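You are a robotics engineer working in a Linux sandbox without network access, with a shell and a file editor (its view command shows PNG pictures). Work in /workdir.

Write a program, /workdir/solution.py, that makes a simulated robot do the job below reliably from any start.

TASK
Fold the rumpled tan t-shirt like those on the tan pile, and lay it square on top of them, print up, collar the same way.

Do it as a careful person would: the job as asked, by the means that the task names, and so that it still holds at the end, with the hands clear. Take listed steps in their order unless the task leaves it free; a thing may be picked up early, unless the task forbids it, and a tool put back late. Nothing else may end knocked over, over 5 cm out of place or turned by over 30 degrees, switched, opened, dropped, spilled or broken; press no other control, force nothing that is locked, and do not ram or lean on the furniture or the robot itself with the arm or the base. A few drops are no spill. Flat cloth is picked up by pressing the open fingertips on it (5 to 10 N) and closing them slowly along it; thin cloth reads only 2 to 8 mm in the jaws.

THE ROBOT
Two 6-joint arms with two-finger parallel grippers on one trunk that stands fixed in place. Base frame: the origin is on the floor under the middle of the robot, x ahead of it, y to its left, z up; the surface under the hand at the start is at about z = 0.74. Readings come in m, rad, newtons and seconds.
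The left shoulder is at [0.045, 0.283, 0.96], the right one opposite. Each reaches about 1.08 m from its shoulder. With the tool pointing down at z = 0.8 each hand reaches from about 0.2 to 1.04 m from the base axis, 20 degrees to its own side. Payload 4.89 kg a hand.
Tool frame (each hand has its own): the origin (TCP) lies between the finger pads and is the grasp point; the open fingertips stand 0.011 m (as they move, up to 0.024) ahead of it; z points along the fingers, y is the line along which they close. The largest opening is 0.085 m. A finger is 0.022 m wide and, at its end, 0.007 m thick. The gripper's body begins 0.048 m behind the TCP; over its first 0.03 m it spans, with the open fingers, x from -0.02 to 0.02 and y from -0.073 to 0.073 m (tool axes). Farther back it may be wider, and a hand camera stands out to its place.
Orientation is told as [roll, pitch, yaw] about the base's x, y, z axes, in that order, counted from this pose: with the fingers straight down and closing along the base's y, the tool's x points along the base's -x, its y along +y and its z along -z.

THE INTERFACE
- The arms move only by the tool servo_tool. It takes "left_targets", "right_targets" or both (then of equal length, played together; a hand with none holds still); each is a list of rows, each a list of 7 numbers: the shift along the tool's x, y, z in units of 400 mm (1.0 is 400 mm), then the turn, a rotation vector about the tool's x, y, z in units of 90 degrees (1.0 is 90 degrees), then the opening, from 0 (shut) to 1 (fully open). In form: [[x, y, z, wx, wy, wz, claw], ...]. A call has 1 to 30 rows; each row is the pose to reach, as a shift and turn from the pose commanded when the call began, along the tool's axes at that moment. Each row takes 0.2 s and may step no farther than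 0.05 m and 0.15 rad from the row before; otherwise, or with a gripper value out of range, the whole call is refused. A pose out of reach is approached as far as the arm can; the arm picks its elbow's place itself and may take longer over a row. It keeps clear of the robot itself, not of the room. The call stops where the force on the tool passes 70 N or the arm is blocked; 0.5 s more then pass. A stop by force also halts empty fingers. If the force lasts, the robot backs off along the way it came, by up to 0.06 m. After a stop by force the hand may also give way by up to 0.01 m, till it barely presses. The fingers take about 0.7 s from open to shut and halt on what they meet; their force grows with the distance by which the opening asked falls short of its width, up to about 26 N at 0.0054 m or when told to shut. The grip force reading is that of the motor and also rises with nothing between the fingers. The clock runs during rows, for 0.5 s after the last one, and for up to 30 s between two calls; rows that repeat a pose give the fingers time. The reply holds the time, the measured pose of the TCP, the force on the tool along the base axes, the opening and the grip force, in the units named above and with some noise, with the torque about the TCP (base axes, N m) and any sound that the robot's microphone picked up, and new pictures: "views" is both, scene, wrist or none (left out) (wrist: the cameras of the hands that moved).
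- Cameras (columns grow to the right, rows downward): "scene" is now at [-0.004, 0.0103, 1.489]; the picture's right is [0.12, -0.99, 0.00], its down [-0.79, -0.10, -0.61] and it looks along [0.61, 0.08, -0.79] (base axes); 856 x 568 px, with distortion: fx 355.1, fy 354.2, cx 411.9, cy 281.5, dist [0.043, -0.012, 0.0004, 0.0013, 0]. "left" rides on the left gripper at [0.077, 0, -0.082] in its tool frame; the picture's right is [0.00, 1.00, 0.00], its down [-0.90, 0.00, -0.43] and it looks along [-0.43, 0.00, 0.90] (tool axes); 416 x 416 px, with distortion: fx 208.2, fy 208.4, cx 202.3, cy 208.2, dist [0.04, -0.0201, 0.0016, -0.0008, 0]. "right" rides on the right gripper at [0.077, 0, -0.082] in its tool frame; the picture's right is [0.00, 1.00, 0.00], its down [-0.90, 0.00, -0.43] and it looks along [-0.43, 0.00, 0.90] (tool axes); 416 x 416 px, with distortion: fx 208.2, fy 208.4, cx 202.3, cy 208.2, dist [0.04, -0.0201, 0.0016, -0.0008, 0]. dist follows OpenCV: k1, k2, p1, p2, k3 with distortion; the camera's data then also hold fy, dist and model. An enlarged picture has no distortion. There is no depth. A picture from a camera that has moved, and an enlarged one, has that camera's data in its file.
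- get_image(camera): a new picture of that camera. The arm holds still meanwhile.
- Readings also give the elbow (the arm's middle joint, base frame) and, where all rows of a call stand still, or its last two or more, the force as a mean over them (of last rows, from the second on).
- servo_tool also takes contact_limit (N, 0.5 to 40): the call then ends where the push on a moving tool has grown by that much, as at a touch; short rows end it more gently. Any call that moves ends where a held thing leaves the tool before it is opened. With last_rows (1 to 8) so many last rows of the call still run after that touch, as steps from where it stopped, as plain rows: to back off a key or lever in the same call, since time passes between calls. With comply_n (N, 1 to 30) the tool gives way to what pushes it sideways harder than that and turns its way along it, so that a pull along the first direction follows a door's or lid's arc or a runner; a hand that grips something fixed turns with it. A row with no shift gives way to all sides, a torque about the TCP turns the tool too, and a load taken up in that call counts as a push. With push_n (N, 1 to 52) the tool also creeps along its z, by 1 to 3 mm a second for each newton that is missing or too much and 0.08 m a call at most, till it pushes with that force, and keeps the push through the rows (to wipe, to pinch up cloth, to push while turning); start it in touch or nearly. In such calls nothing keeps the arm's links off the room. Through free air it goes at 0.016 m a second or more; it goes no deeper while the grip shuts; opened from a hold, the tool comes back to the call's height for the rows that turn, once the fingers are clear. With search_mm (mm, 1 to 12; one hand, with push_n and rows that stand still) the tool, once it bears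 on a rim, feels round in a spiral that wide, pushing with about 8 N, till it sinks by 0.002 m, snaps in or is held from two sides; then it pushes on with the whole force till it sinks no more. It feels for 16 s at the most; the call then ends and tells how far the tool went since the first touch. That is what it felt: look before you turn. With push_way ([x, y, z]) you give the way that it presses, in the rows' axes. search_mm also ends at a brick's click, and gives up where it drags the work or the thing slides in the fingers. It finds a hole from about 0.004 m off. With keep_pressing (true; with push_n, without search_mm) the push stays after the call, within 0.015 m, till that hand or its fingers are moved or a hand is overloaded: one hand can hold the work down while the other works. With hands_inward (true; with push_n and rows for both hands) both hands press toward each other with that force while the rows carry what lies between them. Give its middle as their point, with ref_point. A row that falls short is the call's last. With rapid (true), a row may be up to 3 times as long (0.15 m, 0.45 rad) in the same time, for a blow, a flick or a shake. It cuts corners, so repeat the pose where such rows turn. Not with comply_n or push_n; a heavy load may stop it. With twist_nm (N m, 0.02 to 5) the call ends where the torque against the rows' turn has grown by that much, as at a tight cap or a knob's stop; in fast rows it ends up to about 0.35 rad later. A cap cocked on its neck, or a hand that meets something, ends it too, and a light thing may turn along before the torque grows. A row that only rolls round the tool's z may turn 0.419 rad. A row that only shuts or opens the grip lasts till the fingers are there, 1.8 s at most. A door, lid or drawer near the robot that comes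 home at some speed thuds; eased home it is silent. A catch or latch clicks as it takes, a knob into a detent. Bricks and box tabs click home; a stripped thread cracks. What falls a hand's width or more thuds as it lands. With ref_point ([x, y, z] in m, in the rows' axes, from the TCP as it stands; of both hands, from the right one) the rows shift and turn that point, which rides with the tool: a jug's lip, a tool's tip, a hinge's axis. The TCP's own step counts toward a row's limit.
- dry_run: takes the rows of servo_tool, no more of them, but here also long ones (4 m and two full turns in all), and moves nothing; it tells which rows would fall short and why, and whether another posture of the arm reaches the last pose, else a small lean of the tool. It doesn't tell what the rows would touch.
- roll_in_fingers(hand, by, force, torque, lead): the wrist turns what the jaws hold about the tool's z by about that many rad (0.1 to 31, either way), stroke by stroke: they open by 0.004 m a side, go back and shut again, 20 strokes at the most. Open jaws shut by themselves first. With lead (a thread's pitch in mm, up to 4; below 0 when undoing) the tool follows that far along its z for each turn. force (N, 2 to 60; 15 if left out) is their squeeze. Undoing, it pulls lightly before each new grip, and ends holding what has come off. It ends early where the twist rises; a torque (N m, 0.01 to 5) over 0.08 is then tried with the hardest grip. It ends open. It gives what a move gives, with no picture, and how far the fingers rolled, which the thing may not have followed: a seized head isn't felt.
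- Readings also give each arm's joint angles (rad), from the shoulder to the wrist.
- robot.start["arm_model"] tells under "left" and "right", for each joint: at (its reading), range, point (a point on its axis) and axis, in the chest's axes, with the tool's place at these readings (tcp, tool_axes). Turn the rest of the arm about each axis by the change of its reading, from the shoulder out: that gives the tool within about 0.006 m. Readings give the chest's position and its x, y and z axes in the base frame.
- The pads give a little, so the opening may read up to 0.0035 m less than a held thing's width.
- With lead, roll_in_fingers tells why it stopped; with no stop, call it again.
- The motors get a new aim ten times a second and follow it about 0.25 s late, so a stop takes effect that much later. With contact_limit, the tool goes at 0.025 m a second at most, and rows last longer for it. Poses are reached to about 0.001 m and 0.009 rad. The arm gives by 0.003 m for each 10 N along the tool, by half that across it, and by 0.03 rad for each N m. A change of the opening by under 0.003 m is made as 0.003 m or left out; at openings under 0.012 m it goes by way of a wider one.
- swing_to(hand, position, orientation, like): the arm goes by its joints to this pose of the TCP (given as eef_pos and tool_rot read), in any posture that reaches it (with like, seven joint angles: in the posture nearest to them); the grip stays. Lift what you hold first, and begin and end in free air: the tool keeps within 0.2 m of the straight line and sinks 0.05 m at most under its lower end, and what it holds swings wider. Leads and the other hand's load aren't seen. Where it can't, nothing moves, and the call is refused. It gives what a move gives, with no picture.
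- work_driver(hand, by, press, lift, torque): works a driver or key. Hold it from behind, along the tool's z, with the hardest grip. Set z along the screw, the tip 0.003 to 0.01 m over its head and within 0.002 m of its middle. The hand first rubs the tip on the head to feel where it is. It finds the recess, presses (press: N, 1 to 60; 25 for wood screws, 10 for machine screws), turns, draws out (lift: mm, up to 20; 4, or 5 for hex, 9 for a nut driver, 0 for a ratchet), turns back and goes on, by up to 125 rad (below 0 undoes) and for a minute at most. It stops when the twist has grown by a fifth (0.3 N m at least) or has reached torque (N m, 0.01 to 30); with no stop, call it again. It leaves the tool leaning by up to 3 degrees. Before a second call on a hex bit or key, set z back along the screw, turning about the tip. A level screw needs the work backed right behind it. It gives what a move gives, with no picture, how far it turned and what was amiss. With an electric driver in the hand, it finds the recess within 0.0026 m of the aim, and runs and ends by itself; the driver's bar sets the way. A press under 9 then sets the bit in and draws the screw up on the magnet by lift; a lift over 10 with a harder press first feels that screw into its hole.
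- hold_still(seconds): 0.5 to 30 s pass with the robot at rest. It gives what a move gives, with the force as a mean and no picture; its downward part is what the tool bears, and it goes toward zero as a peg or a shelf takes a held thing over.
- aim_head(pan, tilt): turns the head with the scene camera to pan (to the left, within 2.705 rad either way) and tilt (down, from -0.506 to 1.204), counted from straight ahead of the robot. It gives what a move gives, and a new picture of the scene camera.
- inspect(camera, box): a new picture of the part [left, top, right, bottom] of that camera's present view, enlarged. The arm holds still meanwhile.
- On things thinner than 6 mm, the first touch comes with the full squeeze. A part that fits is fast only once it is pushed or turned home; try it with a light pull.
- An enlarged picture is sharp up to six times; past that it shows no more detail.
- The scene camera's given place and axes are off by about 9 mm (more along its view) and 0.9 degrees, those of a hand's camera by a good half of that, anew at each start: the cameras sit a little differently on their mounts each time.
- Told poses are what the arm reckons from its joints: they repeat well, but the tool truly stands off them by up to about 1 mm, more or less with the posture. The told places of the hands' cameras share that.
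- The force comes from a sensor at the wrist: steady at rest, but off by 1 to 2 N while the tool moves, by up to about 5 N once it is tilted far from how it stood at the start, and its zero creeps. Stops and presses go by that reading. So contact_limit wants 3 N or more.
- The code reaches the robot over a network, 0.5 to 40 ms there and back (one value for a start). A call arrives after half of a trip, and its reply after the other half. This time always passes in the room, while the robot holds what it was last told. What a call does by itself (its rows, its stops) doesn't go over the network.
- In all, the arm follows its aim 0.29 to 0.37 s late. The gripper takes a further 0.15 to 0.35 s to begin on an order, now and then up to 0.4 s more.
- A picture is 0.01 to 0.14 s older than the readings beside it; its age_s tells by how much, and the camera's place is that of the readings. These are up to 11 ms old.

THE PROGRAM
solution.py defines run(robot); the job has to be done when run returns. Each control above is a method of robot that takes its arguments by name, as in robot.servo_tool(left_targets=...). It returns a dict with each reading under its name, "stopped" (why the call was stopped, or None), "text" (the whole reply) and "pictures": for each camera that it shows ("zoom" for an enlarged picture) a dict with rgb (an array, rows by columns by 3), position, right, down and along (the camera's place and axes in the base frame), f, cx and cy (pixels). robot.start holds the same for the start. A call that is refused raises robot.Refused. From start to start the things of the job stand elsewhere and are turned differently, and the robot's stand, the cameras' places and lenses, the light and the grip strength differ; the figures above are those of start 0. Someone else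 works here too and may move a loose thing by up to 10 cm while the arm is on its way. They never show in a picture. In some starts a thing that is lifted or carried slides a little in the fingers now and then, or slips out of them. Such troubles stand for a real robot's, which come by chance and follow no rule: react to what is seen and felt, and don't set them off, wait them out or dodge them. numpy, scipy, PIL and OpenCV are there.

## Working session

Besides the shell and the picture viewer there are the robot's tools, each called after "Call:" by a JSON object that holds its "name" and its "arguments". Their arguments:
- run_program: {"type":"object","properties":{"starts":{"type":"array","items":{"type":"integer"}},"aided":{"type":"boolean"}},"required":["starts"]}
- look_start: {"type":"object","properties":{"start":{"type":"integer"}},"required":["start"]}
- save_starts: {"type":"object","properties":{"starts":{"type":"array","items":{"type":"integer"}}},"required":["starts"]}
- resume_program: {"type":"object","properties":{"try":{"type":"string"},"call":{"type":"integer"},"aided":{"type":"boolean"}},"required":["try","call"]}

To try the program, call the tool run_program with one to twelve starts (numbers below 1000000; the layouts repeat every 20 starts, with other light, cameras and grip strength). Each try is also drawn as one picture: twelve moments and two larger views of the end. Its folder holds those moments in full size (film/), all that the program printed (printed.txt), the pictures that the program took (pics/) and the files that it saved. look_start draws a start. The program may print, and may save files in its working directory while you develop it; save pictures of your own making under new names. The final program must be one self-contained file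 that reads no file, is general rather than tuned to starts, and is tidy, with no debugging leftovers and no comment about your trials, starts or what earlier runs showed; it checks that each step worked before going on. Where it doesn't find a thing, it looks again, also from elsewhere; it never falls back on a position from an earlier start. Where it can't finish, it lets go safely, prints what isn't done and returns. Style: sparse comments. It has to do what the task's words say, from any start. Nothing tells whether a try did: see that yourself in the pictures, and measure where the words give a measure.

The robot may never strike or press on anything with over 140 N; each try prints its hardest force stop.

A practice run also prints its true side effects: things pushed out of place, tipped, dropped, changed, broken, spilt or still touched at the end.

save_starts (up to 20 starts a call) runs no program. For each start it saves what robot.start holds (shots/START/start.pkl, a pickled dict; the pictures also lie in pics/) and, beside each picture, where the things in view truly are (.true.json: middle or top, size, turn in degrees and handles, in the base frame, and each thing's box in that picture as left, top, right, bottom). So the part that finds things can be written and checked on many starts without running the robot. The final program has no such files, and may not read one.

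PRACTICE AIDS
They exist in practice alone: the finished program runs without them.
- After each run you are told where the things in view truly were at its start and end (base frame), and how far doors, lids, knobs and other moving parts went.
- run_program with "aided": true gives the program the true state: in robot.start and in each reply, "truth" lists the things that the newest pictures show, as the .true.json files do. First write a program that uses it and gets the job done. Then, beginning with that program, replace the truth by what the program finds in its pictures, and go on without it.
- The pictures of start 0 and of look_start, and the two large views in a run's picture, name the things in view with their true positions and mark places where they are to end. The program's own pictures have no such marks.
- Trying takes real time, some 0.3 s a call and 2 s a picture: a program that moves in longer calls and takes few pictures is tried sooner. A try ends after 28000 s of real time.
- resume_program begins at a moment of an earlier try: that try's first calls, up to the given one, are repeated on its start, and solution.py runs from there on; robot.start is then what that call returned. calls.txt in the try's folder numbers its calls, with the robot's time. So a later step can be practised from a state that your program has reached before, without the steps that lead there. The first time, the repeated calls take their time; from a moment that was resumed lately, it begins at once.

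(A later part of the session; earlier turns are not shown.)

View /workdir/pics/m0.png

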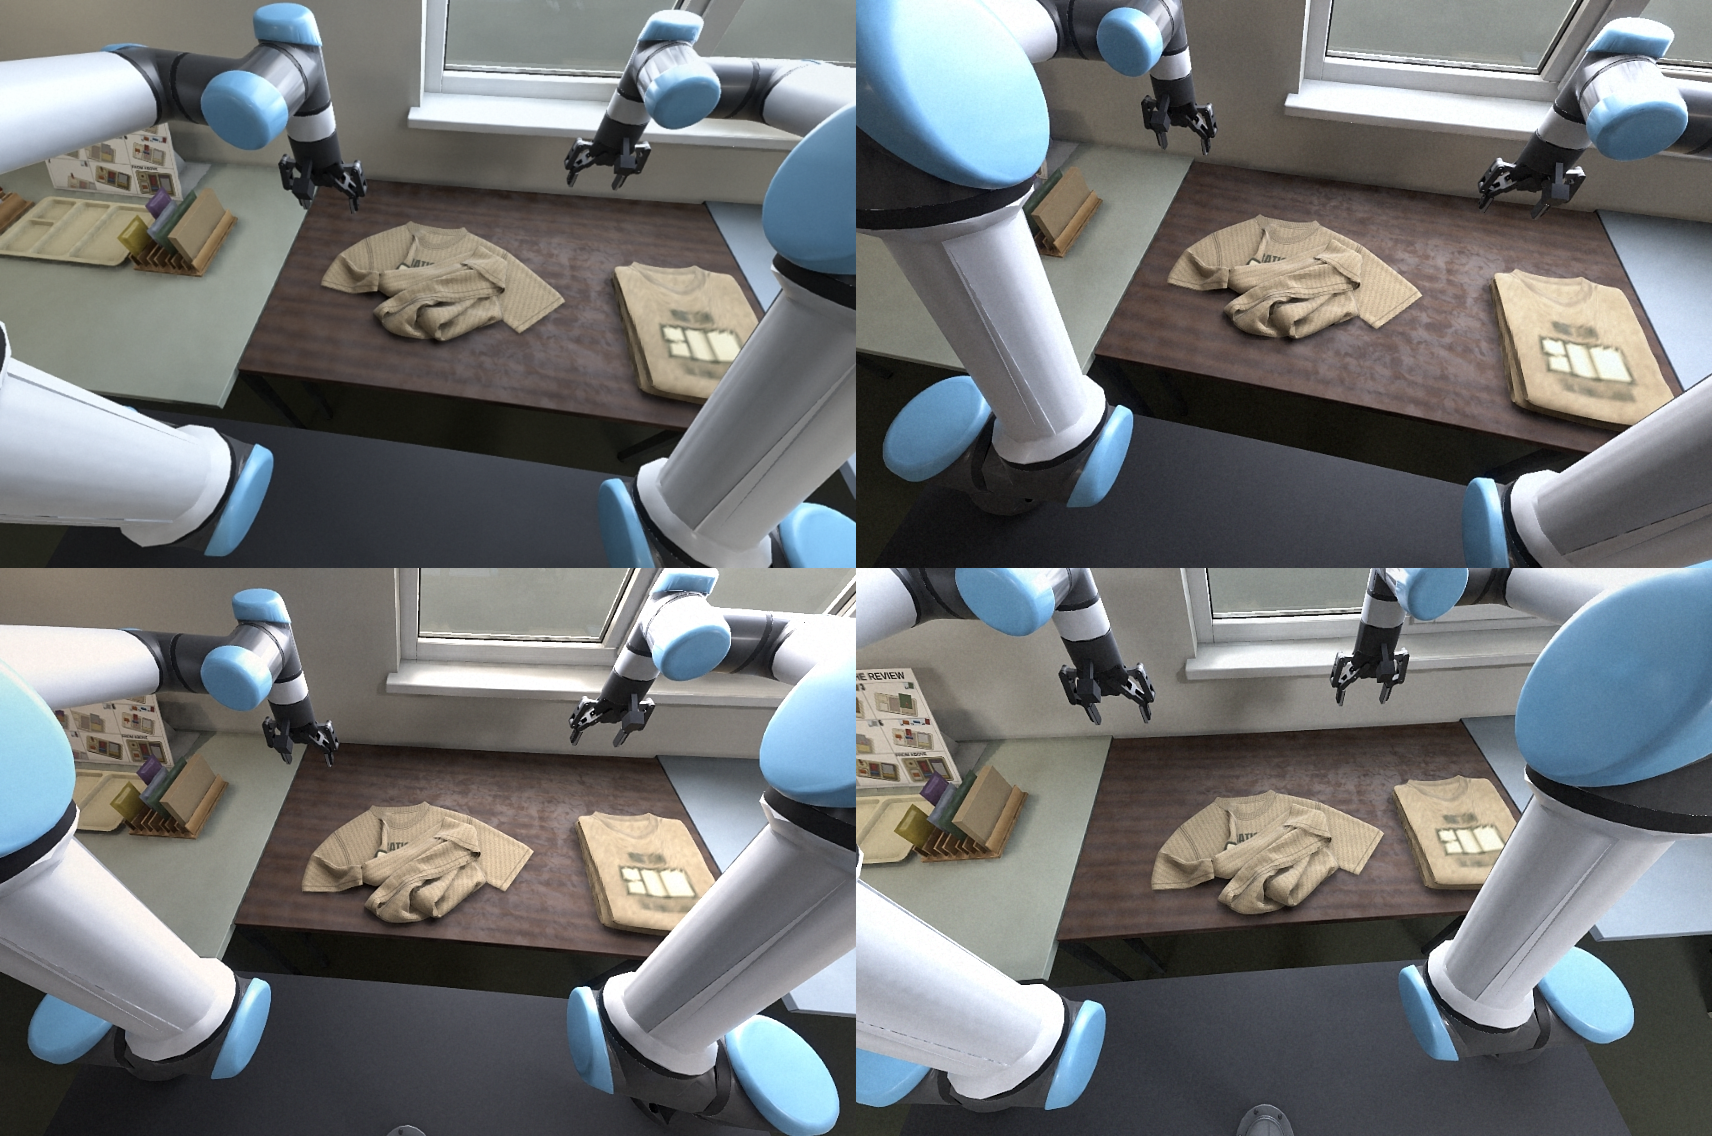

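View /workdir/pics/m1.png

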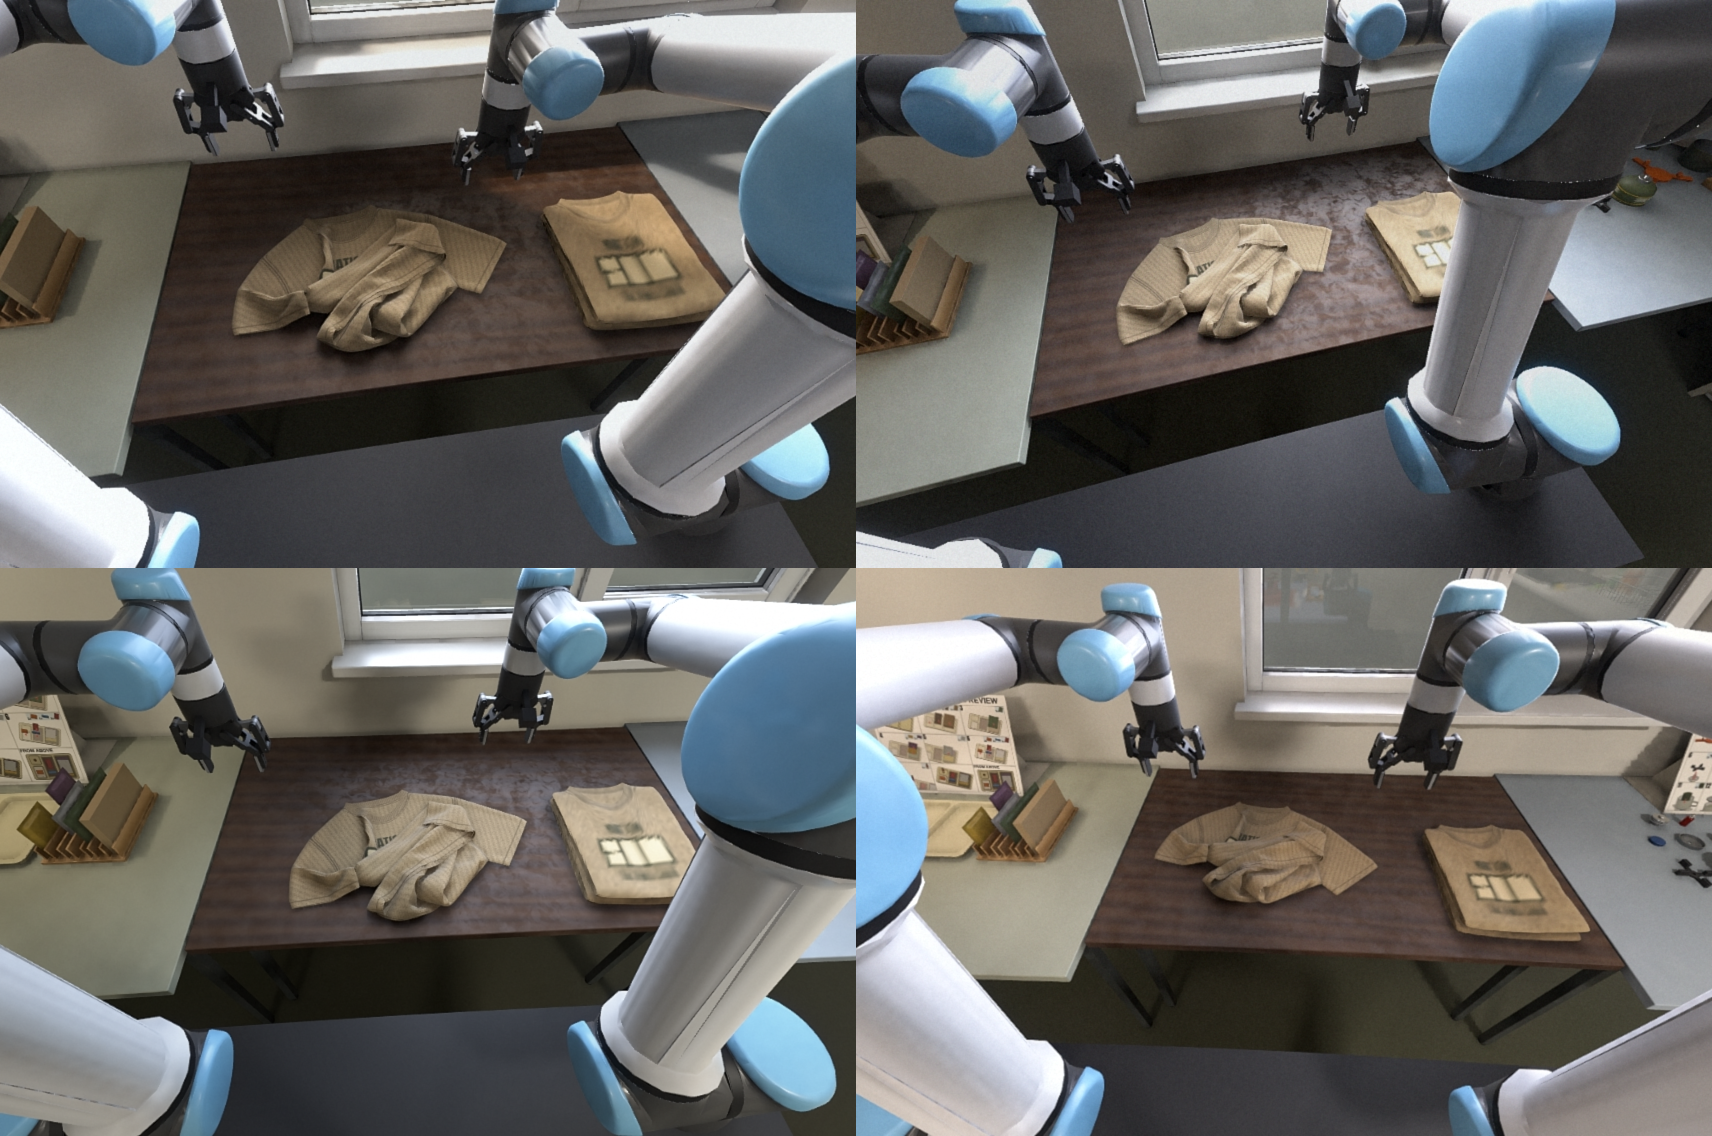

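View /workdir/pics/m2.png

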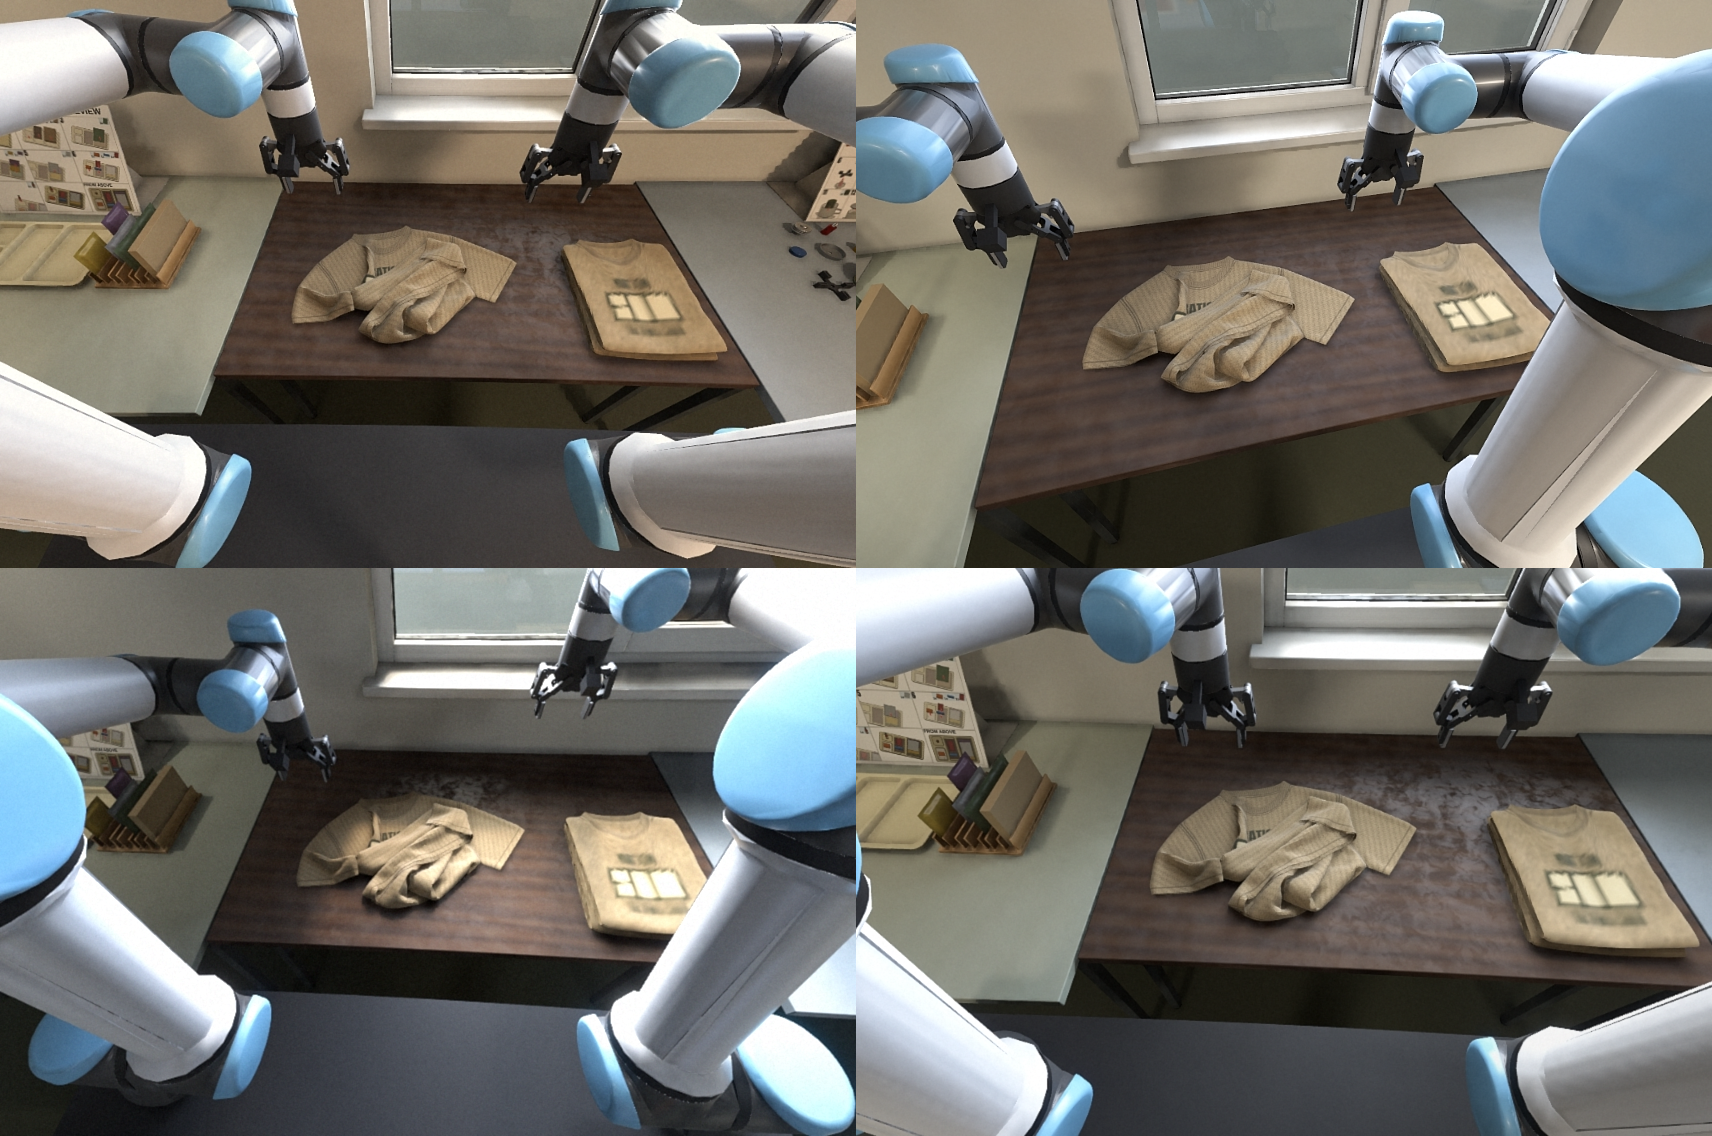

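View /workdir/pics/m3.png

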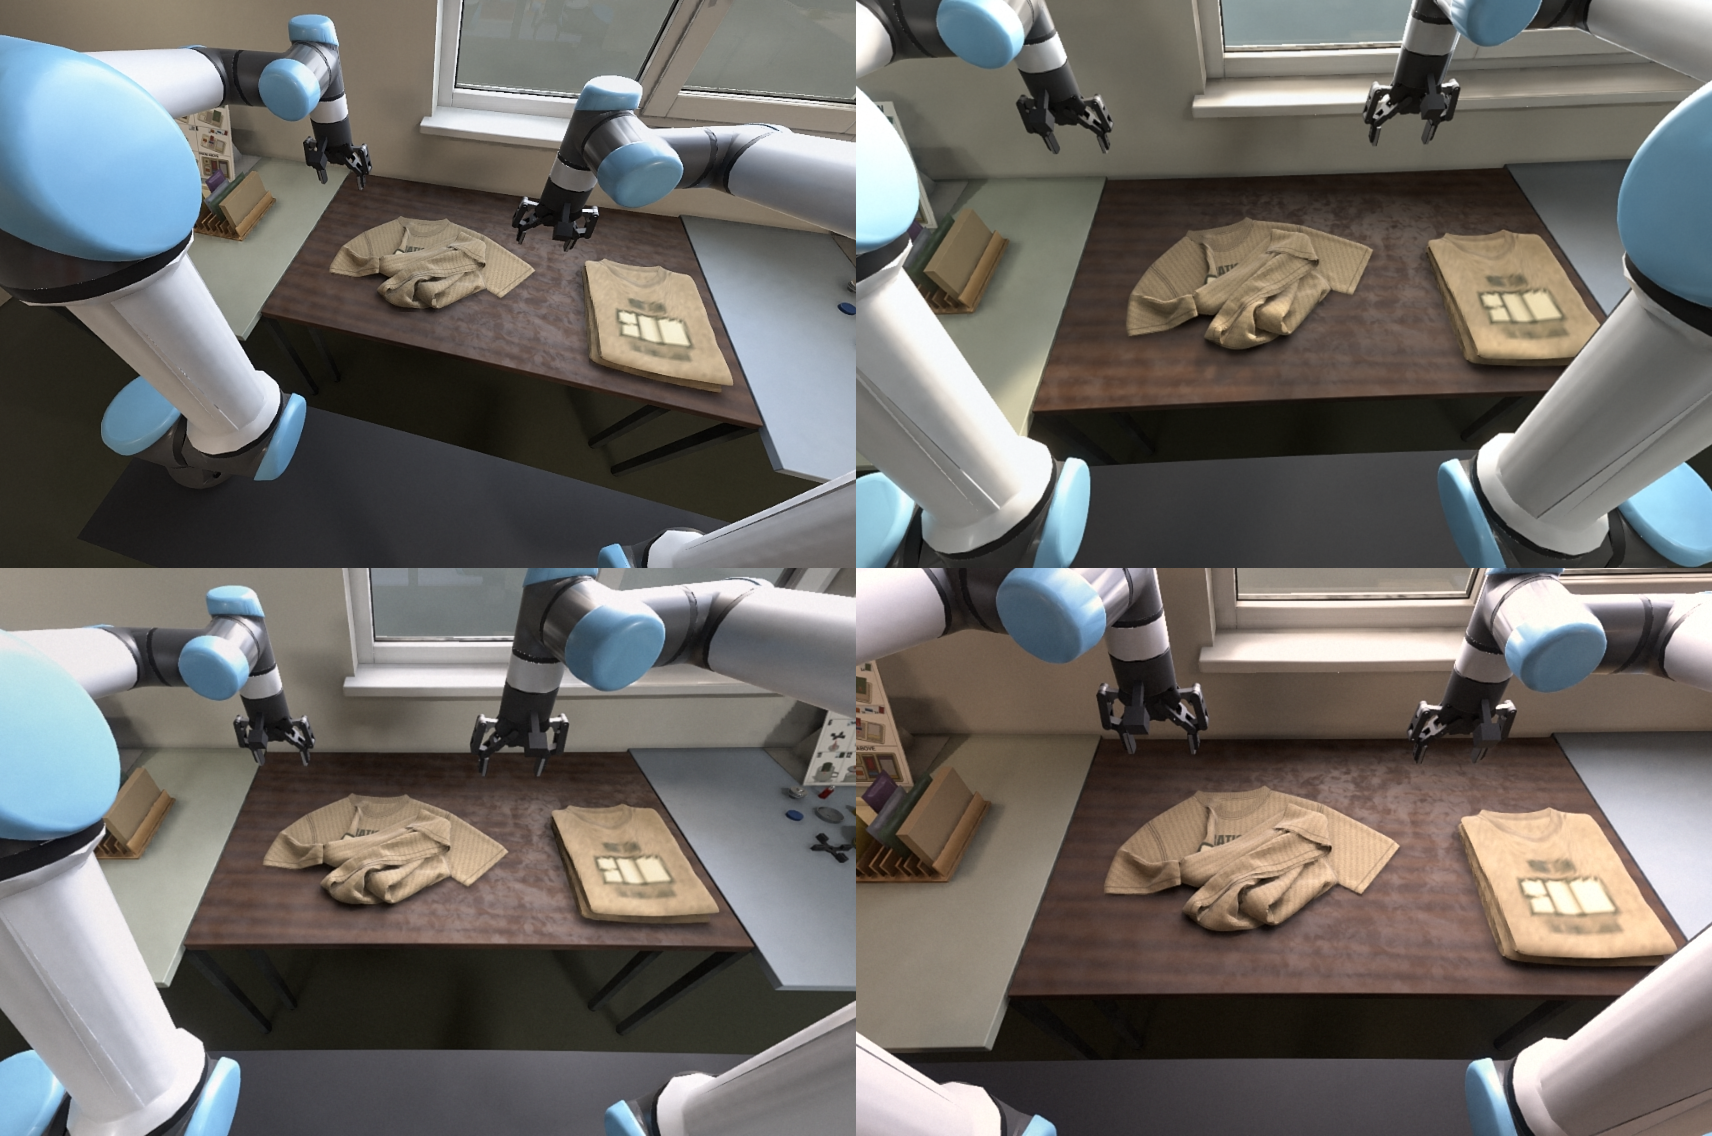

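View /workdir/pics/m4.png

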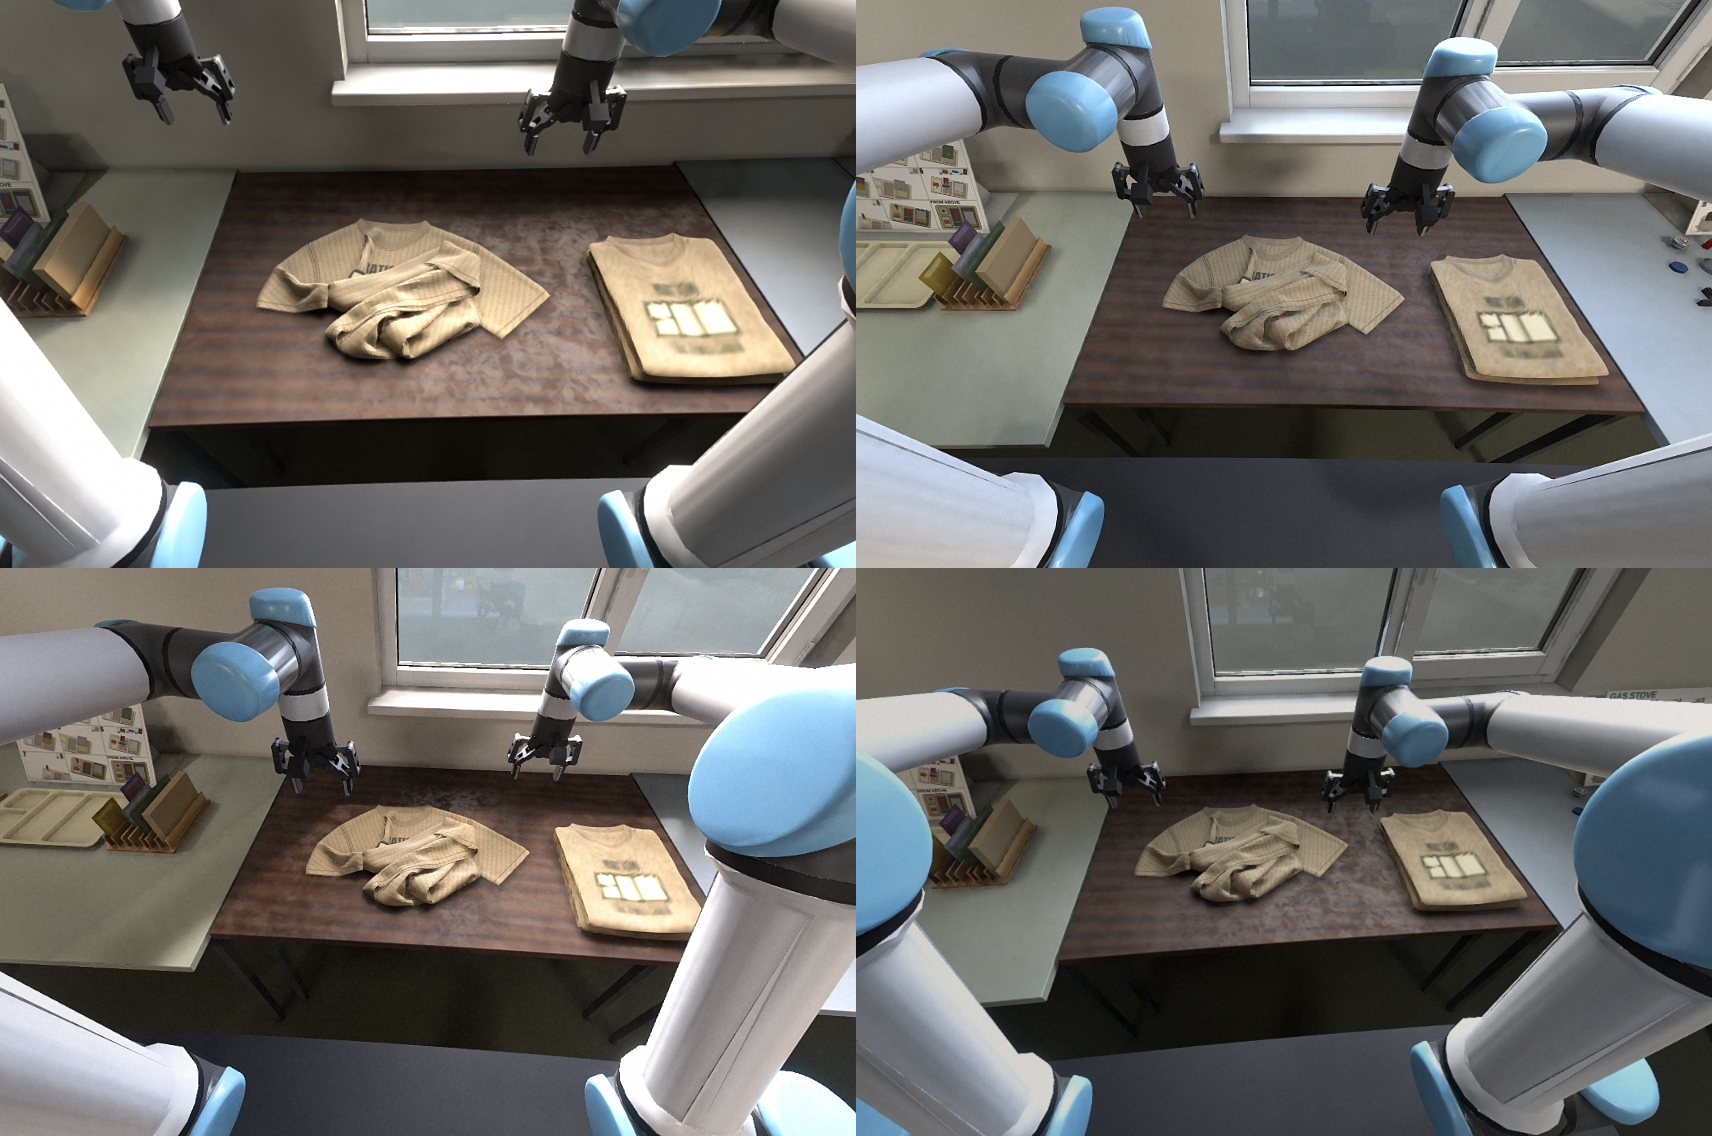

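```bash
cd /workdir; python3 -c "
import json,pickle
for i in range(20):
    d=json.load(open(f'shots/{i}/pics/000_scene.true.json'))
    s=pickle.load(open(f'shots/{i}/start.pkl','rb'))
    print(i, s['left_eef_pos'],s['right_eef_pos'],s['head pan, tilt'],s['chest position'])
    for t in d['things']:
        t.pop('box',None); t.pop('corners',None)
        print('   ',*[v for v in t.values()])
"
```

```text
0 [0.5077, 0.2359, 1.0382] [0.7005, -0.2927, 0.9925] [0.126, 0.913] [0.0, 0.0001, 0.9601]
    tan t-shirt [0.564, 0.019, 0.751] 0.795 [[0.628, -0.031, 0.764], [0.432, 0.141, 0.764], [0.579, -0.287, 0.741], [0.553, 0.323, 0.741]] 0.46 [0.775, 0.041, 0.742]
    folded tan t-shirt [0.516, -0.563, 0.769] [0.286, 0.372, 0.02] -89.0 0 [0.76, 0.779]
    folded tan t-shirt [0.522, -0.558, 0.749] [0.286, 0.372, 0.02] -91.0 0 [0.736, 0.762]
1 [0.6649, 0.3192, 1.0138] [0.617, -0.3373, 0.9995] [0.192, 0.922] [-0.0001, 0.0001, 0.9601]
    tan t-shirt [0.557, 0.055, 0.751] 0.795 [[0.625, 0.011, 0.764], [0.414, 0.164, 0.764], [0.6, -0.248, 0.741], [0.518, 0.357, 0.741]] 0.46 [0.765, 0.098, 0.742]
    folded tan t-shirt [0.516, -0.563, 0.769] [0.286, 0.372, 0.02] -89.0 0 [0.76, 0.779]
    folded tan t-shirt [0.522, -0.558, 0.749] [0.286, 0.372, 0.02] -91.0 0 [0.736, 0.762]
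    stew carton [0.624, 0.659, 0.809] [0.118, 0.186, 0.021] -91.0 90 [0.75, 0.868]
    heater sleeve [0.624, 0.706, 0.806] [0.112, 0.18, 0.008] -91.0 90 [0.75, 0.862]
2 [0.5792, 0.2765, 0.9902] [0.6703, -0.3648, 1.0128] [0.077, 0.962] [0.0, -0.0001, 0.96]
    tan t-shirt [0.482, 0.017, 0.751] 0.795 [[0.555, -0.017, 0.764], [0.324, 0.105, 0.764], [0.567, -0.277, 0.741], [0.401, 0.311, 0.741]] 0.46 [0.682, 0.088, 0.742]
    folded tan t-shirt [0.516, -0.563, 0.769] [0.286, 0.372, 0.02] -89.0 0 [0.76, 0.779]
    folded tan t-shirt [0.522, -0.558, 0.749] [0.286, 0.372, 0.02] -91.0 0 [0.736, 0.762]
    stew carton [0.624, 0.659, 0.809] [0.118, 0.186, 0.021] -91.0 90 [0.75, 0.868]
3 [0.5861, 0.2271, 1.0812] [0.6534, -0.2633, 1.0555] [-0.086, 0.981] [-0.0002, 0.0, 0.9602]
    tan t-shirt [0.474, -0.05, 0.751] 0.795 [[0.545, -0.09, 0.764], [0.324, 0.049, 0.764], [0.537, -0.35, 0.741], [0.415, 0.248, 0.741]] 0.46 [0.679, 0.005, 0.742]
    folded tan t-shirt [0.516, -0.563, 0.769] [0.286, 0.372, 0.02] -89.0 0 [0.76, 0.779]
    folded tan t-shirt [0.522, -0.558, 0.749] [0.286, 0.372, 0.02] -91.0 0 [0.736, 0.762]
4 [0.5961, 0.174, 1.06] [0.5507, -0.24, 0.9872] [-0.141, 0.949] [0.0001, -0.0001, 0.9601]
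    tan t-shirt [0.53, -0.01, 0.751] 0.795 [[0.602, -0.046, 0.764], [0.375, 0.082, 0.763], [0.607, -0.306, 0.741], [0.456, 0.285, 0.741]] 0.46 [0.732, 0.056, 0.742]
    folded tan t-shirt [0.516, -0.563, 0.769] [0.286, 0.372, 0.02] -89.0 0 [0.76, 0.779]
    folded tan t-shirt [0.522, -0.558, 0.749] [0.286, 0.372, 0.02] -91.0 0 [0.736, 0.762]
5 [0.5382, 0.1562, 1.0516] [0.709, -0.3341, 1.0283] [-0.236, 0.92] [0.0001, -0.0, 0.96]
    tan t-shirt [0.582, -0.065, 0.751] 0.795 [[0.659, -0.091, 0.764], [0.417, 0.006, 0.763], [0.697, -0.348, 0.741], [0.471, 0.219, 0.741]] 0.46 [0.774, 0.026, 0.742]
    folded tan t-shirt [0.566, -0.613, 0.769] [0.286, 0.372, 0.02] -89.0 0 [0.76, 0.779]
    folded tan t-shirt [0.572, -0.608, 0.749] [0.286, 0.372, 0.02] -91.0 0 [0.736, 0.762]
6 [0.5582, 0.2863, 1.0267] [0.6449, -0.2373, 1.0054] [-0.047, 0.923] [-0.0001, -0.0001, 0.9601]
    tan t-shirt [0.545, -0.041, 0.751] 0.795 [[0.621, -0.069, 0.764], [0.381, 0.031, 0.763], [0.657, -0.326, 0.741], [0.437, 0.243, 0.741]] 0.46 [0.738, 0.047, 0.742]
    folded tan t-shirt [0.566, -0.563, 0.769] [0.286, 0.372, 0.02] -89.0 0 [0.76, 0.779]
    folded tan t-shirt [0.572, -0.558, 0.749] [0.286, 0.372, 0.02] -91.0 0 [0.736, 0.762]
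    stew carton [0.674, 0.659, 0.809] [0.118, 0.186, 0.021] -91.0 90 [0.75, 0.868]
7 [0.5989, 0.2254, 1.065] [0.5609, -0.2303, 1.0808] [0.033, 0.836] [-0.0001, -0.0, 0.96]
    tan t-shirt [0.661, 0.041, 0.751] 0.795 [[0.722, -0.012, 0.764], [0.535, 0.17, 0.764], [0.66, -0.265, 0.741], [0.665, 0.345, 0.741]] 0.46 [0.873, 0.053, 0.742]
8 [0.5277, 0.189, 1.0665] [0.4971, -0.2604, 1.0766] [0.002, 0.923] [-0.0, -0.0002, 0.9598]
    tan t-shirt [0.534, 0.013, 0.751] 0.795 [[0.609, -0.017, 0.764], [0.373, 0.092, 0.763], [0.636, -0.277, 0.741], [0.437, 0.301, 0.741]] 0.46 [0.73, 0.094, 0.742]
    folded tan t-shirt [0.516, -0.563, 0.769] [0.286, 0.372, 0.02] -89.0 0 [0.76, 0.779]
    folded tan t-shirt [0.522, -0.558, 0.749] [0.286, 0.372, 0.02] -91.0 0 [0.736, 0.762]
9 [0.5854, 0.2332, 1.0333] [0.6113, -0.3644, 1.0348] [-0.216, 0.798] [-0.0001, 0.0, 0.9599]
    tan t-shirt [0.613, -0.06, 0.751] 0.795 [[0.68, -0.107, 0.764], [0.475, 0.054, 0.764], [0.644, -0.365, 0.741], [0.586, 0.243, 0.741]] 0.46 [0.823, -0.027, 0.742]
    folded tan t-shirt [0.566, -0.613, 0.769] [0.286, 0.372, 0.02] -89.0 0 [0.76, 0.779]
    folded tan t-shirt [0.572, -0.608, 0.749] [0.286, 0.372, 0.02] -91.0 0 [0.736, 0.762]
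    stew carton [0.674, 0.609, 0.809] [0.118, 0.186, 0.021] -91.0 90 [0.75, 0.868]
10 [0.5611, 0.27, 0.988] [0.6742, -0.2672, 1.0748] [0.063, 0.906] [-0.0, 0.0002, 0.96]
    tan t-shirt [0.551, 0.04, 0.751] 0.795 [[0.627, 0.01, 0.764], [0.389, 0.117, 0.763], [0.655, -0.249, 0.741], [0.452, 0.327, 0.741]] 0.46 [0.747, 0.123, 0.742]
    folded tan t-shirt [0.516, -0.513, 0.769] [0.286, 0.372, 0.02] -89.0 0 [0.76, 0.779]
    folded tan t-shirt [0.522, -0.508, 0.749] [0.286, 0.372, 0.02] -91.0 0 [0.736, 0.762]
11 [0.5457, 0.1292, 1.0555] [0.5514, -0.2944, 1.0597] [0.054, 0.932] [0.0001, 0.0001, 0.9599]
    tan t-shirt [0.544, -0.002, 0.751] 0.795 [[0.619, -0.032, 0.764], [0.383, 0.077, 0.763], [0.645, -0.291, 0.741], [0.447, 0.286, 0.741]] 0.46 [0.74, 0.079, 0.742]
    folded tan t-shirt [0.516, -0.612, 0.769] [0.286, 0.372, 0.02] -89.0 0 [0.76, 0.779]
    folded tan t-shirt [0.522, -0.608, 0.749] [0.286, 0.372, 0.02] -91.0 0 [0.736, 0.762]
12 [0.6034, 0.3342, 1.0425] [0.544, -0.133, 1.0091] [0.239, 0.892] [0.0, -0.0, 0.9599]
    tan t-shirt [0.656, 0.123, 0.751] 0.795 [[0.728, 0.087, 0.764], [0.501, 0.216, 0.763], [0.732, -0.173, 0.741], [0.584, 0.419, 0.741]] 0.46 [0.858, 0.188, 0.742]
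    folded tan t-shirt [0.616, -0.463, 0.769] [0.286, 0.372, 0.02] -89.0 0 [0.76, 0.779]
    folded tan t-shirt [0.622, -0.458, 0.749] [0.286, 0.372, 0.02] -91.0 0 [0.736, 0.762]
13 [0.6743, 0.3289, 1.052] [0.6215, -0.2627, 1.0878] [-0.044, 0.902] [0.0, 0.0, 0.96]
    tan t-shirt [0.568, 0.01, 0.751] 0.795 [[0.644, -0.018, 0.764], [0.404, 0.083, 0.763], [0.679, -0.276, 0.741], [0.461, 0.294, 0.741]] 0.46 [0.761, 0.098, 0.742]
    stew carton [0.624, 0.659, 0.809] [0.118, 0.186, 0.021] -91.0 90 [0.75, 0.868]
14 [0.6708, 0.2779, 1.0045] [0.5361, -0.1638, 1.0827] [0.005, 0.862] [-0.0001, 0.0, 0.96]
    tan t-shirt [0.639, 0.076, 0.751] 0.795 [[0.703, 0.027, 0.764], [0.504, 0.194, 0.763], [0.66, -0.23, 0.741], [0.621, 0.379, 0.741]] 0.46 [0.849, 0.103, 0.742]
15 [0.5381, 0.1566, 1.0669] [0.574, -0.2975, 1.0155] [0.014, 0.894] [0.0001, -0.0001, 0.9601]
    tan t-shirt [0.565, 0.028, 0.751] 0.795 [[0.636, -0.012, 0.764], [0.417, 0.129, 0.763], [0.625, -0.272, 0.741], [0.51, 0.327, 0.741]] 0.46 [0.771, 0.081, 0.742]
    folded tan t-shirt [0.516, -0.562, 0.769] [0.286, 0.372, 0.02] -89.0 0 [0.76, 0.779]
    folded tan t-shirt [0.522, -0.558, 0.749] [0.286, 0.372, 0.02] -91.0 0 [0.736, 0.762]
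16 [0.6681, 0.3278, 1.0896] [0.5988, -0.2625, 1.0701] [-0.026, 0.911] [-0.0001, -0.0, 0.9601]
    tan t-shirt [0.556, 0.0, 0.751] 0.795 [[0.618, -0.052, 0.764], [0.426, 0.125, 0.763], [0.562, -0.306, 0.741], [0.553, 0.304, 0.741]] 0.46 [0.767, 0.017, 0.742]
    folded tan t-shirt [0.516, -0.563, 0.769] [0.286, 0.372, 0.02] -89.0 0 [0.76, 0.779]
    stew carton [0.624, 0.659, 0.809] [0.118, 0.186, 0.021] -91.0 90 [0.75, 0.868]
    folded tan t-shirt [0.522, -0.558, 0.749] [0.286, 0.372, 0.02] -91.0 0 [0.736, 0.762]
17 [0.5246, 0.1975, 1.0561] [0.5102, -0.2323, 1.0287] [0.009, 0.906] [0.0, 0.0001, 0.9599]
    tan t-shirt [0.564, -0.024, 0.751] 0.795 [[0.628, -0.074, 0.764], [0.431, 0.097, 0.763], [0.58, -0.33, 0.741], [0.552, 0.28, 0.741]] 0.46 [0.775, -0.001, 0.742]
    folded tan t-shirt [0.516, -0.563, 0.769] [0.286, 0.372, 0.02] -89.0 0 [0.76, 0.779]
    folded tan t-shirt [0.522, -0.558, 0.749] [0.286, 0.372, 0.02] -91.0 0 [0.736, 0.762]
18 [0.5241, 0.2008, 1.0701] [0.6928, -0.2462, 1.0016] [0.073, 0.852] [0.0, 0.0, 0.9602]
    tan t-shirt [0.646, 0.019, 0.751] 0.795 [[0.716, -0.022, 0.764], [0.498, 0.12, 0.763], [0.704, -0.282, 0.741], [0.592, 0.318, 0.741]] 0.46 [0.852, 0.071, 0.742]
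    folded tan t-shirt [0.616, -0.513, 0.769] [0.286, 0.372, 0.02] -89.0 0 [0.76, 0.779]
    folded tan t-shirt [0.622, -0.508, 0.749] [0.286, 0.372, 0.02] -91.0 0 [0.736, 0.762]
19 [0.6138, 0.2354, 1.0033] [0.5564, -0.2435, 0.9996] [-0.093, 0.824] [0.0, -0.0, 0.96]
    tan t-shirt [0.669, 0.007, 0.751] 0.795 [[0.736, -0.039, 0.764], [0.53, 0.121, 0.763], [0.702, -0.297, 0.741], [0.64, 0.31, 0.741]] 0.46 [0.879, 0.042, 0.742]
    folded tan t-shirt [0.616, -0.563, 0.769] [0.286, 0.372, 0.02] -89.0 0 [0.76, 0.779]
    folded tan t-shirt [0.622, -0.558, 0.749] [0.286, 0.372, 0.02] -91.0 0 [0.736, 0.762]
```

```bash
cd /workdir; mkdir -p dev; cat > dev/viz.py <<'E'
import numpy as np, cv2, pickle, json
def project(p, P):
    d = np.asarray(P, float) - np.asarray(p['position'])
    z = d @ np.asarray(p['along']); x = d @ np.asarray(p['right']) / z; y = d @ np.asarray(p['down']) / z
    k = p.get('dist'); k = np.zeros(5) if k is None else k
    r2 = x*x + y*y; s = 1 + k[0]*r2 + k[1]*r2*r2 + k[4]*r2**3
    u = x*s + 2*k[2]*x*y + k[3]*(r2 + 2*x*x); v = y*s + k[2]*(r2 + 2*y*y) + 2*k[3]*x*y
    u = p['cx'] + p['f']*u; v = p['cy'] + p.get('fy', p['f'])*v
    bad = (z < 0.01) | (r2 > 3)
    return np.where(bad, -1e4, u), np.where(bad, -1e4, v)
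def top(p, z=0.74, xr=(0.15, 1.1), yr=(-0.9, 0.65), res=0.0015, grid=True):
    xs = np.arange(xr[1], xr[0], -res); ys = np.arange(yr[1], yr[0], -res)
    X, Y = np.meshgrid(xs, ys, indexing='ij')
    u, v = project(p, np.stack([X, Y, np.full_like(X, z)], -1))
    im = cv2.remap(np.ascontiguousarray(p['rgb'][..., ::-1]), u.astype('f4'), v.astype('f4'), cv2.INTER_CUBIC)
    if grid:
        for x in np.arange(np.ceil(xr[0]*10)/10, xr[1], .1):
            r = int(round((xr[1]-x)/res)); cv2.putText(im, f'{x:.1f}', (2, r-2), 0, .4, (0,255,255))
            for y in np.arange(np.ceil(yr[0]*10)/10, yr[1], .1):
                c = int(round((yr[1]-y)/res)); cv2.drawMarker(im, (c, r), (0,255,255), 0, 5)
        for y in np.arange(np.ceil(yr[0]*10)/10, yr[1], .1):
            c = int(round((yr[1]-y)/res)); cv2.putText(im, f'{y:.1f}', (c-10, 12), 0, .4, (0,255,255))
    return im
def load(path):
    p = json.load(open(path[:-4] + '.json')); p['rgb'] = cv2.imread(path)[..., ::-1].copy(); return p
E
python3 -c "
import sys; sys.path.insert(0,'dev')
from viz import *
ims=[top(pickle.load(open(f'shots/{i}/start.pkl','rb'))['pictures']['scene']) for i in (17,15)]
cv2.imwrite('pics/t.png',np.vstack(ims))
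"
```

```text
(no output)
```

View /workdir/pics/t.png

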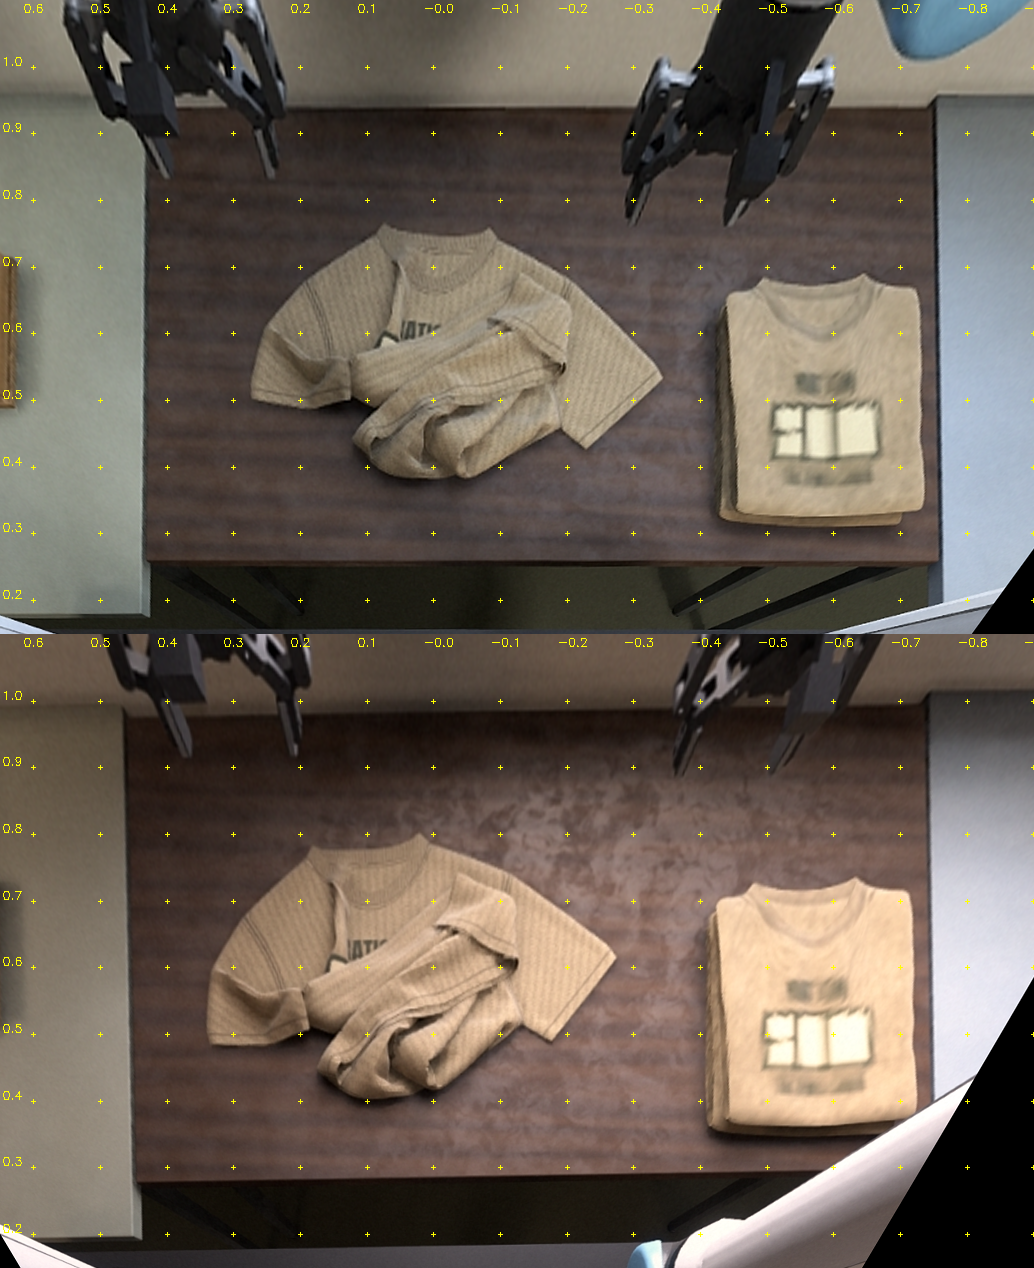

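```bash
cd /workdir; cat > dev/lib.py <<'E'
import time
import numpy as np
import cv2
from scipy.spatial.transform import Rotation as Rot

HANDS = ("left", "right")
DOWN = np.diag([-1.0, 1.0, -1.0])


def ori(yaw=0.0, pitch=0.0, roll=0.0):
    return Rot.from_euler("xyz", [roll, pitch, yaw]).as_matrix() @ DOWN


def rot(axis, a):
    axis = np.asarray(axis, float)
    return Rot.from_rotvec(axis / np.linalg.norm(axis) * a).as_matrix()


class Bot:
    def __init__(self, robot):
        self.robot = robot
        self.last = robot.start
        self.claw = {h: (1.0 if robot.start[h + "_opening"] > 0.08 else 0.0 if robot.start[h + "_opening"] < 0.015 else robot.start[h + "_opening"] / 0.085) for h in HANDS}
        self.t0 = time.time()

    def pos(self, h):
        return np.array(self.last[h + "_eef_pos"], float)

    def R(self, h):
        r, p, y = self.last[h + "_tool_rot"]
        return ori(y, p, r)

    def log(self, tag):
        s = self.last
        print(f"[{tag}] t={s['time_s']:.1f} real={time.time()-self.t0:.0f} stop={s['stopped']}", *[
            f"| {h[0]} p={s[h+'_eef_pos']} r={s[h+'_tool_rot']} F={s[h+'_ft_force']} o={s[h+'_opening']} g={s[h+'_grip_force']}" for h in HANDS], flush=True)

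    def play(self, paths, **kw):
        n = len(next(iter(paths.values())))
        for a in range(0, n, 30):
            args = {}
            for h, path in paths.items():
                p0, R0 = self.pos(h), self.R(h)
                rows = []
                for p, R, c in path[a:a + 30]:
                    rows.append([*(R0.T @ (p - p0) / 0.4), *(Rot.from_matrix(R0.T @ R).as_rotvec() / (np.pi / 2)), c])
                args[h + "_targets"] = [[float(v) for v in r] for r in rows]
                self.claw[h] = rows[-1][6]
            self.last = self.robot.servo_tool(**args, **kw)
            if self.last["stopped"]:
                break
        return self.last

    def through(self, ways, step=0.045, turn=0.13, hold=0, **kw):
        """ways: list of {hand: (p, R, claw)}; None keeps the value."""
        hands = [h for h in HANDS if any(h in w for w in ways)]
        now = {h: (self.pos(h), self.R(h), self.claw[h]) for h in hands}
        paths = {h: [] for h in hands}
        for w in ways:
            goal, n = {}, 1
            for h in hands:
                g = tuple(w.get(h, ())) + (None,) * 3
                goal[h] = tuple(now[h][i] if g[i] is None else g[i] for i in range(3))
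                ang = Rot.from_matrix(now[h][1].T @ goal[h][1]).magnitude()
                n = max(n, int(np.ceil(np.linalg.norm(np.asarray(goal[h][0]) - now[h][0]) / w.get("step", step))), int(np.ceil(ang / turn)))
            n = max(n, w.get("rows", 1))
            for h in hands:
                (p0, R0, c0), (p1, R1, c1) = now[h], goal[h]
                rv = Rot.from_matrix(R0.T @ R1).as_rotvec()
                for k in range(1, n + 1):
                    t = k / n
                    paths[h].append((p0 + t * (np.asarray(p1) - p0), R0 @ Rot.from_rotvec(rv * t).as_matrix(), c0 + t * (c1 - c0)))
                now[h] = (np.asarray(p1, float), R1, c1)
        for h in hands:
            paths[h] += [paths[h][-1]] * hold
        return self.play(paths, **kw)

    def go(self, left=None, right=None, rows=1, **kw):
        w = {h: g for h, g in (("left", left), ("right", right)) if g is not None}
        w["rows"] = rows
        return self.through([w], **kw)

    def snap(self, cam="scene"):
        return self.robot.get_image(camera=cam)["pictures"][cam]


def truth(r):
    for t in r.get("truth", []):
        if t["name"] == "tan t-shirt":
            return t
E
cat > dev/e1.py <<'E'

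def run(robot):
    b = Bot(robot)
    t = truth(robot.start); print(t)
    neck = np.array(t["neck"]); a, c = np.array(t["own_corners"][2]), np.array(t["own_corners"][3])
    yaw = np.arctan2(-(c - a)[0], (c - a)[1]) - 0.03
    ex, ey = np.array([np.cos(yaw), np.sin(yaw), 0]), np.array([-np.sin(yaw), np.cos(yaw), 0])
    g = {"left": neck - 0.055 * ex + 0.135 * ey, "right": neck - 0.055 * ex - 0.14 * ey}
    up = np.array([0, 0, 1.0])
    R = {"left": ori(yaw + 0.45), "right": ori(yaw - 0.45)}
    b.go(*[(g[h] + 0.15 * up, R[h], 0.5) for h in HANDS], views="wrist"); b.log("above")
    b.go(*[(g[h] + 0.04 * up, R[h], 0.5) for h in HANDS], views="wrist"); b.log("near")
    for h in HANDS:
        b.go(**{h: (g[h] + 0.005 * up,)}, step=0.004, contact_limit=4); b.log("touch")
        print(b.last["text"])
    b.go(left=(), right=(), rows=4, push_n=7); b.log("push")
    b.go(left=(None, None, 0), right=(None, None, 0), rows=10, hold=3, push_n=7); b.log("close")
    print(b.last["text"])
    b.go(*[(b.pos(h) + 0.05 * up,) for h in HANDS], step=0.015, views="both"); b.log("lift")
    b.go(((0.6, 0.14, 1.1), ori(0.45)), ((0.6, -0.14, 1.1), ori(-0.45)), views="scene"); b.log("lift2")
    b.go(((0.5, 0.14, 1.42), ori(0, -0.8)@ori(0.45).T.T@DOWN if False else rot([0,1,0],-0.9)@ori(0.45)), ((0.5, -0.14, 1.42), rot([0,1,0],-0.9)@ori(-0.45)), views="scene"); b.log("lift3")
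    print(truth(b.last))
    robot.aim_head(pan=0, tilt=0.6)
    b.last = robot.hold_still(seconds=2); b.log("still")
E
cat dev/lib.py dev/e1.py > solution.py
```

```text
(no output)
```

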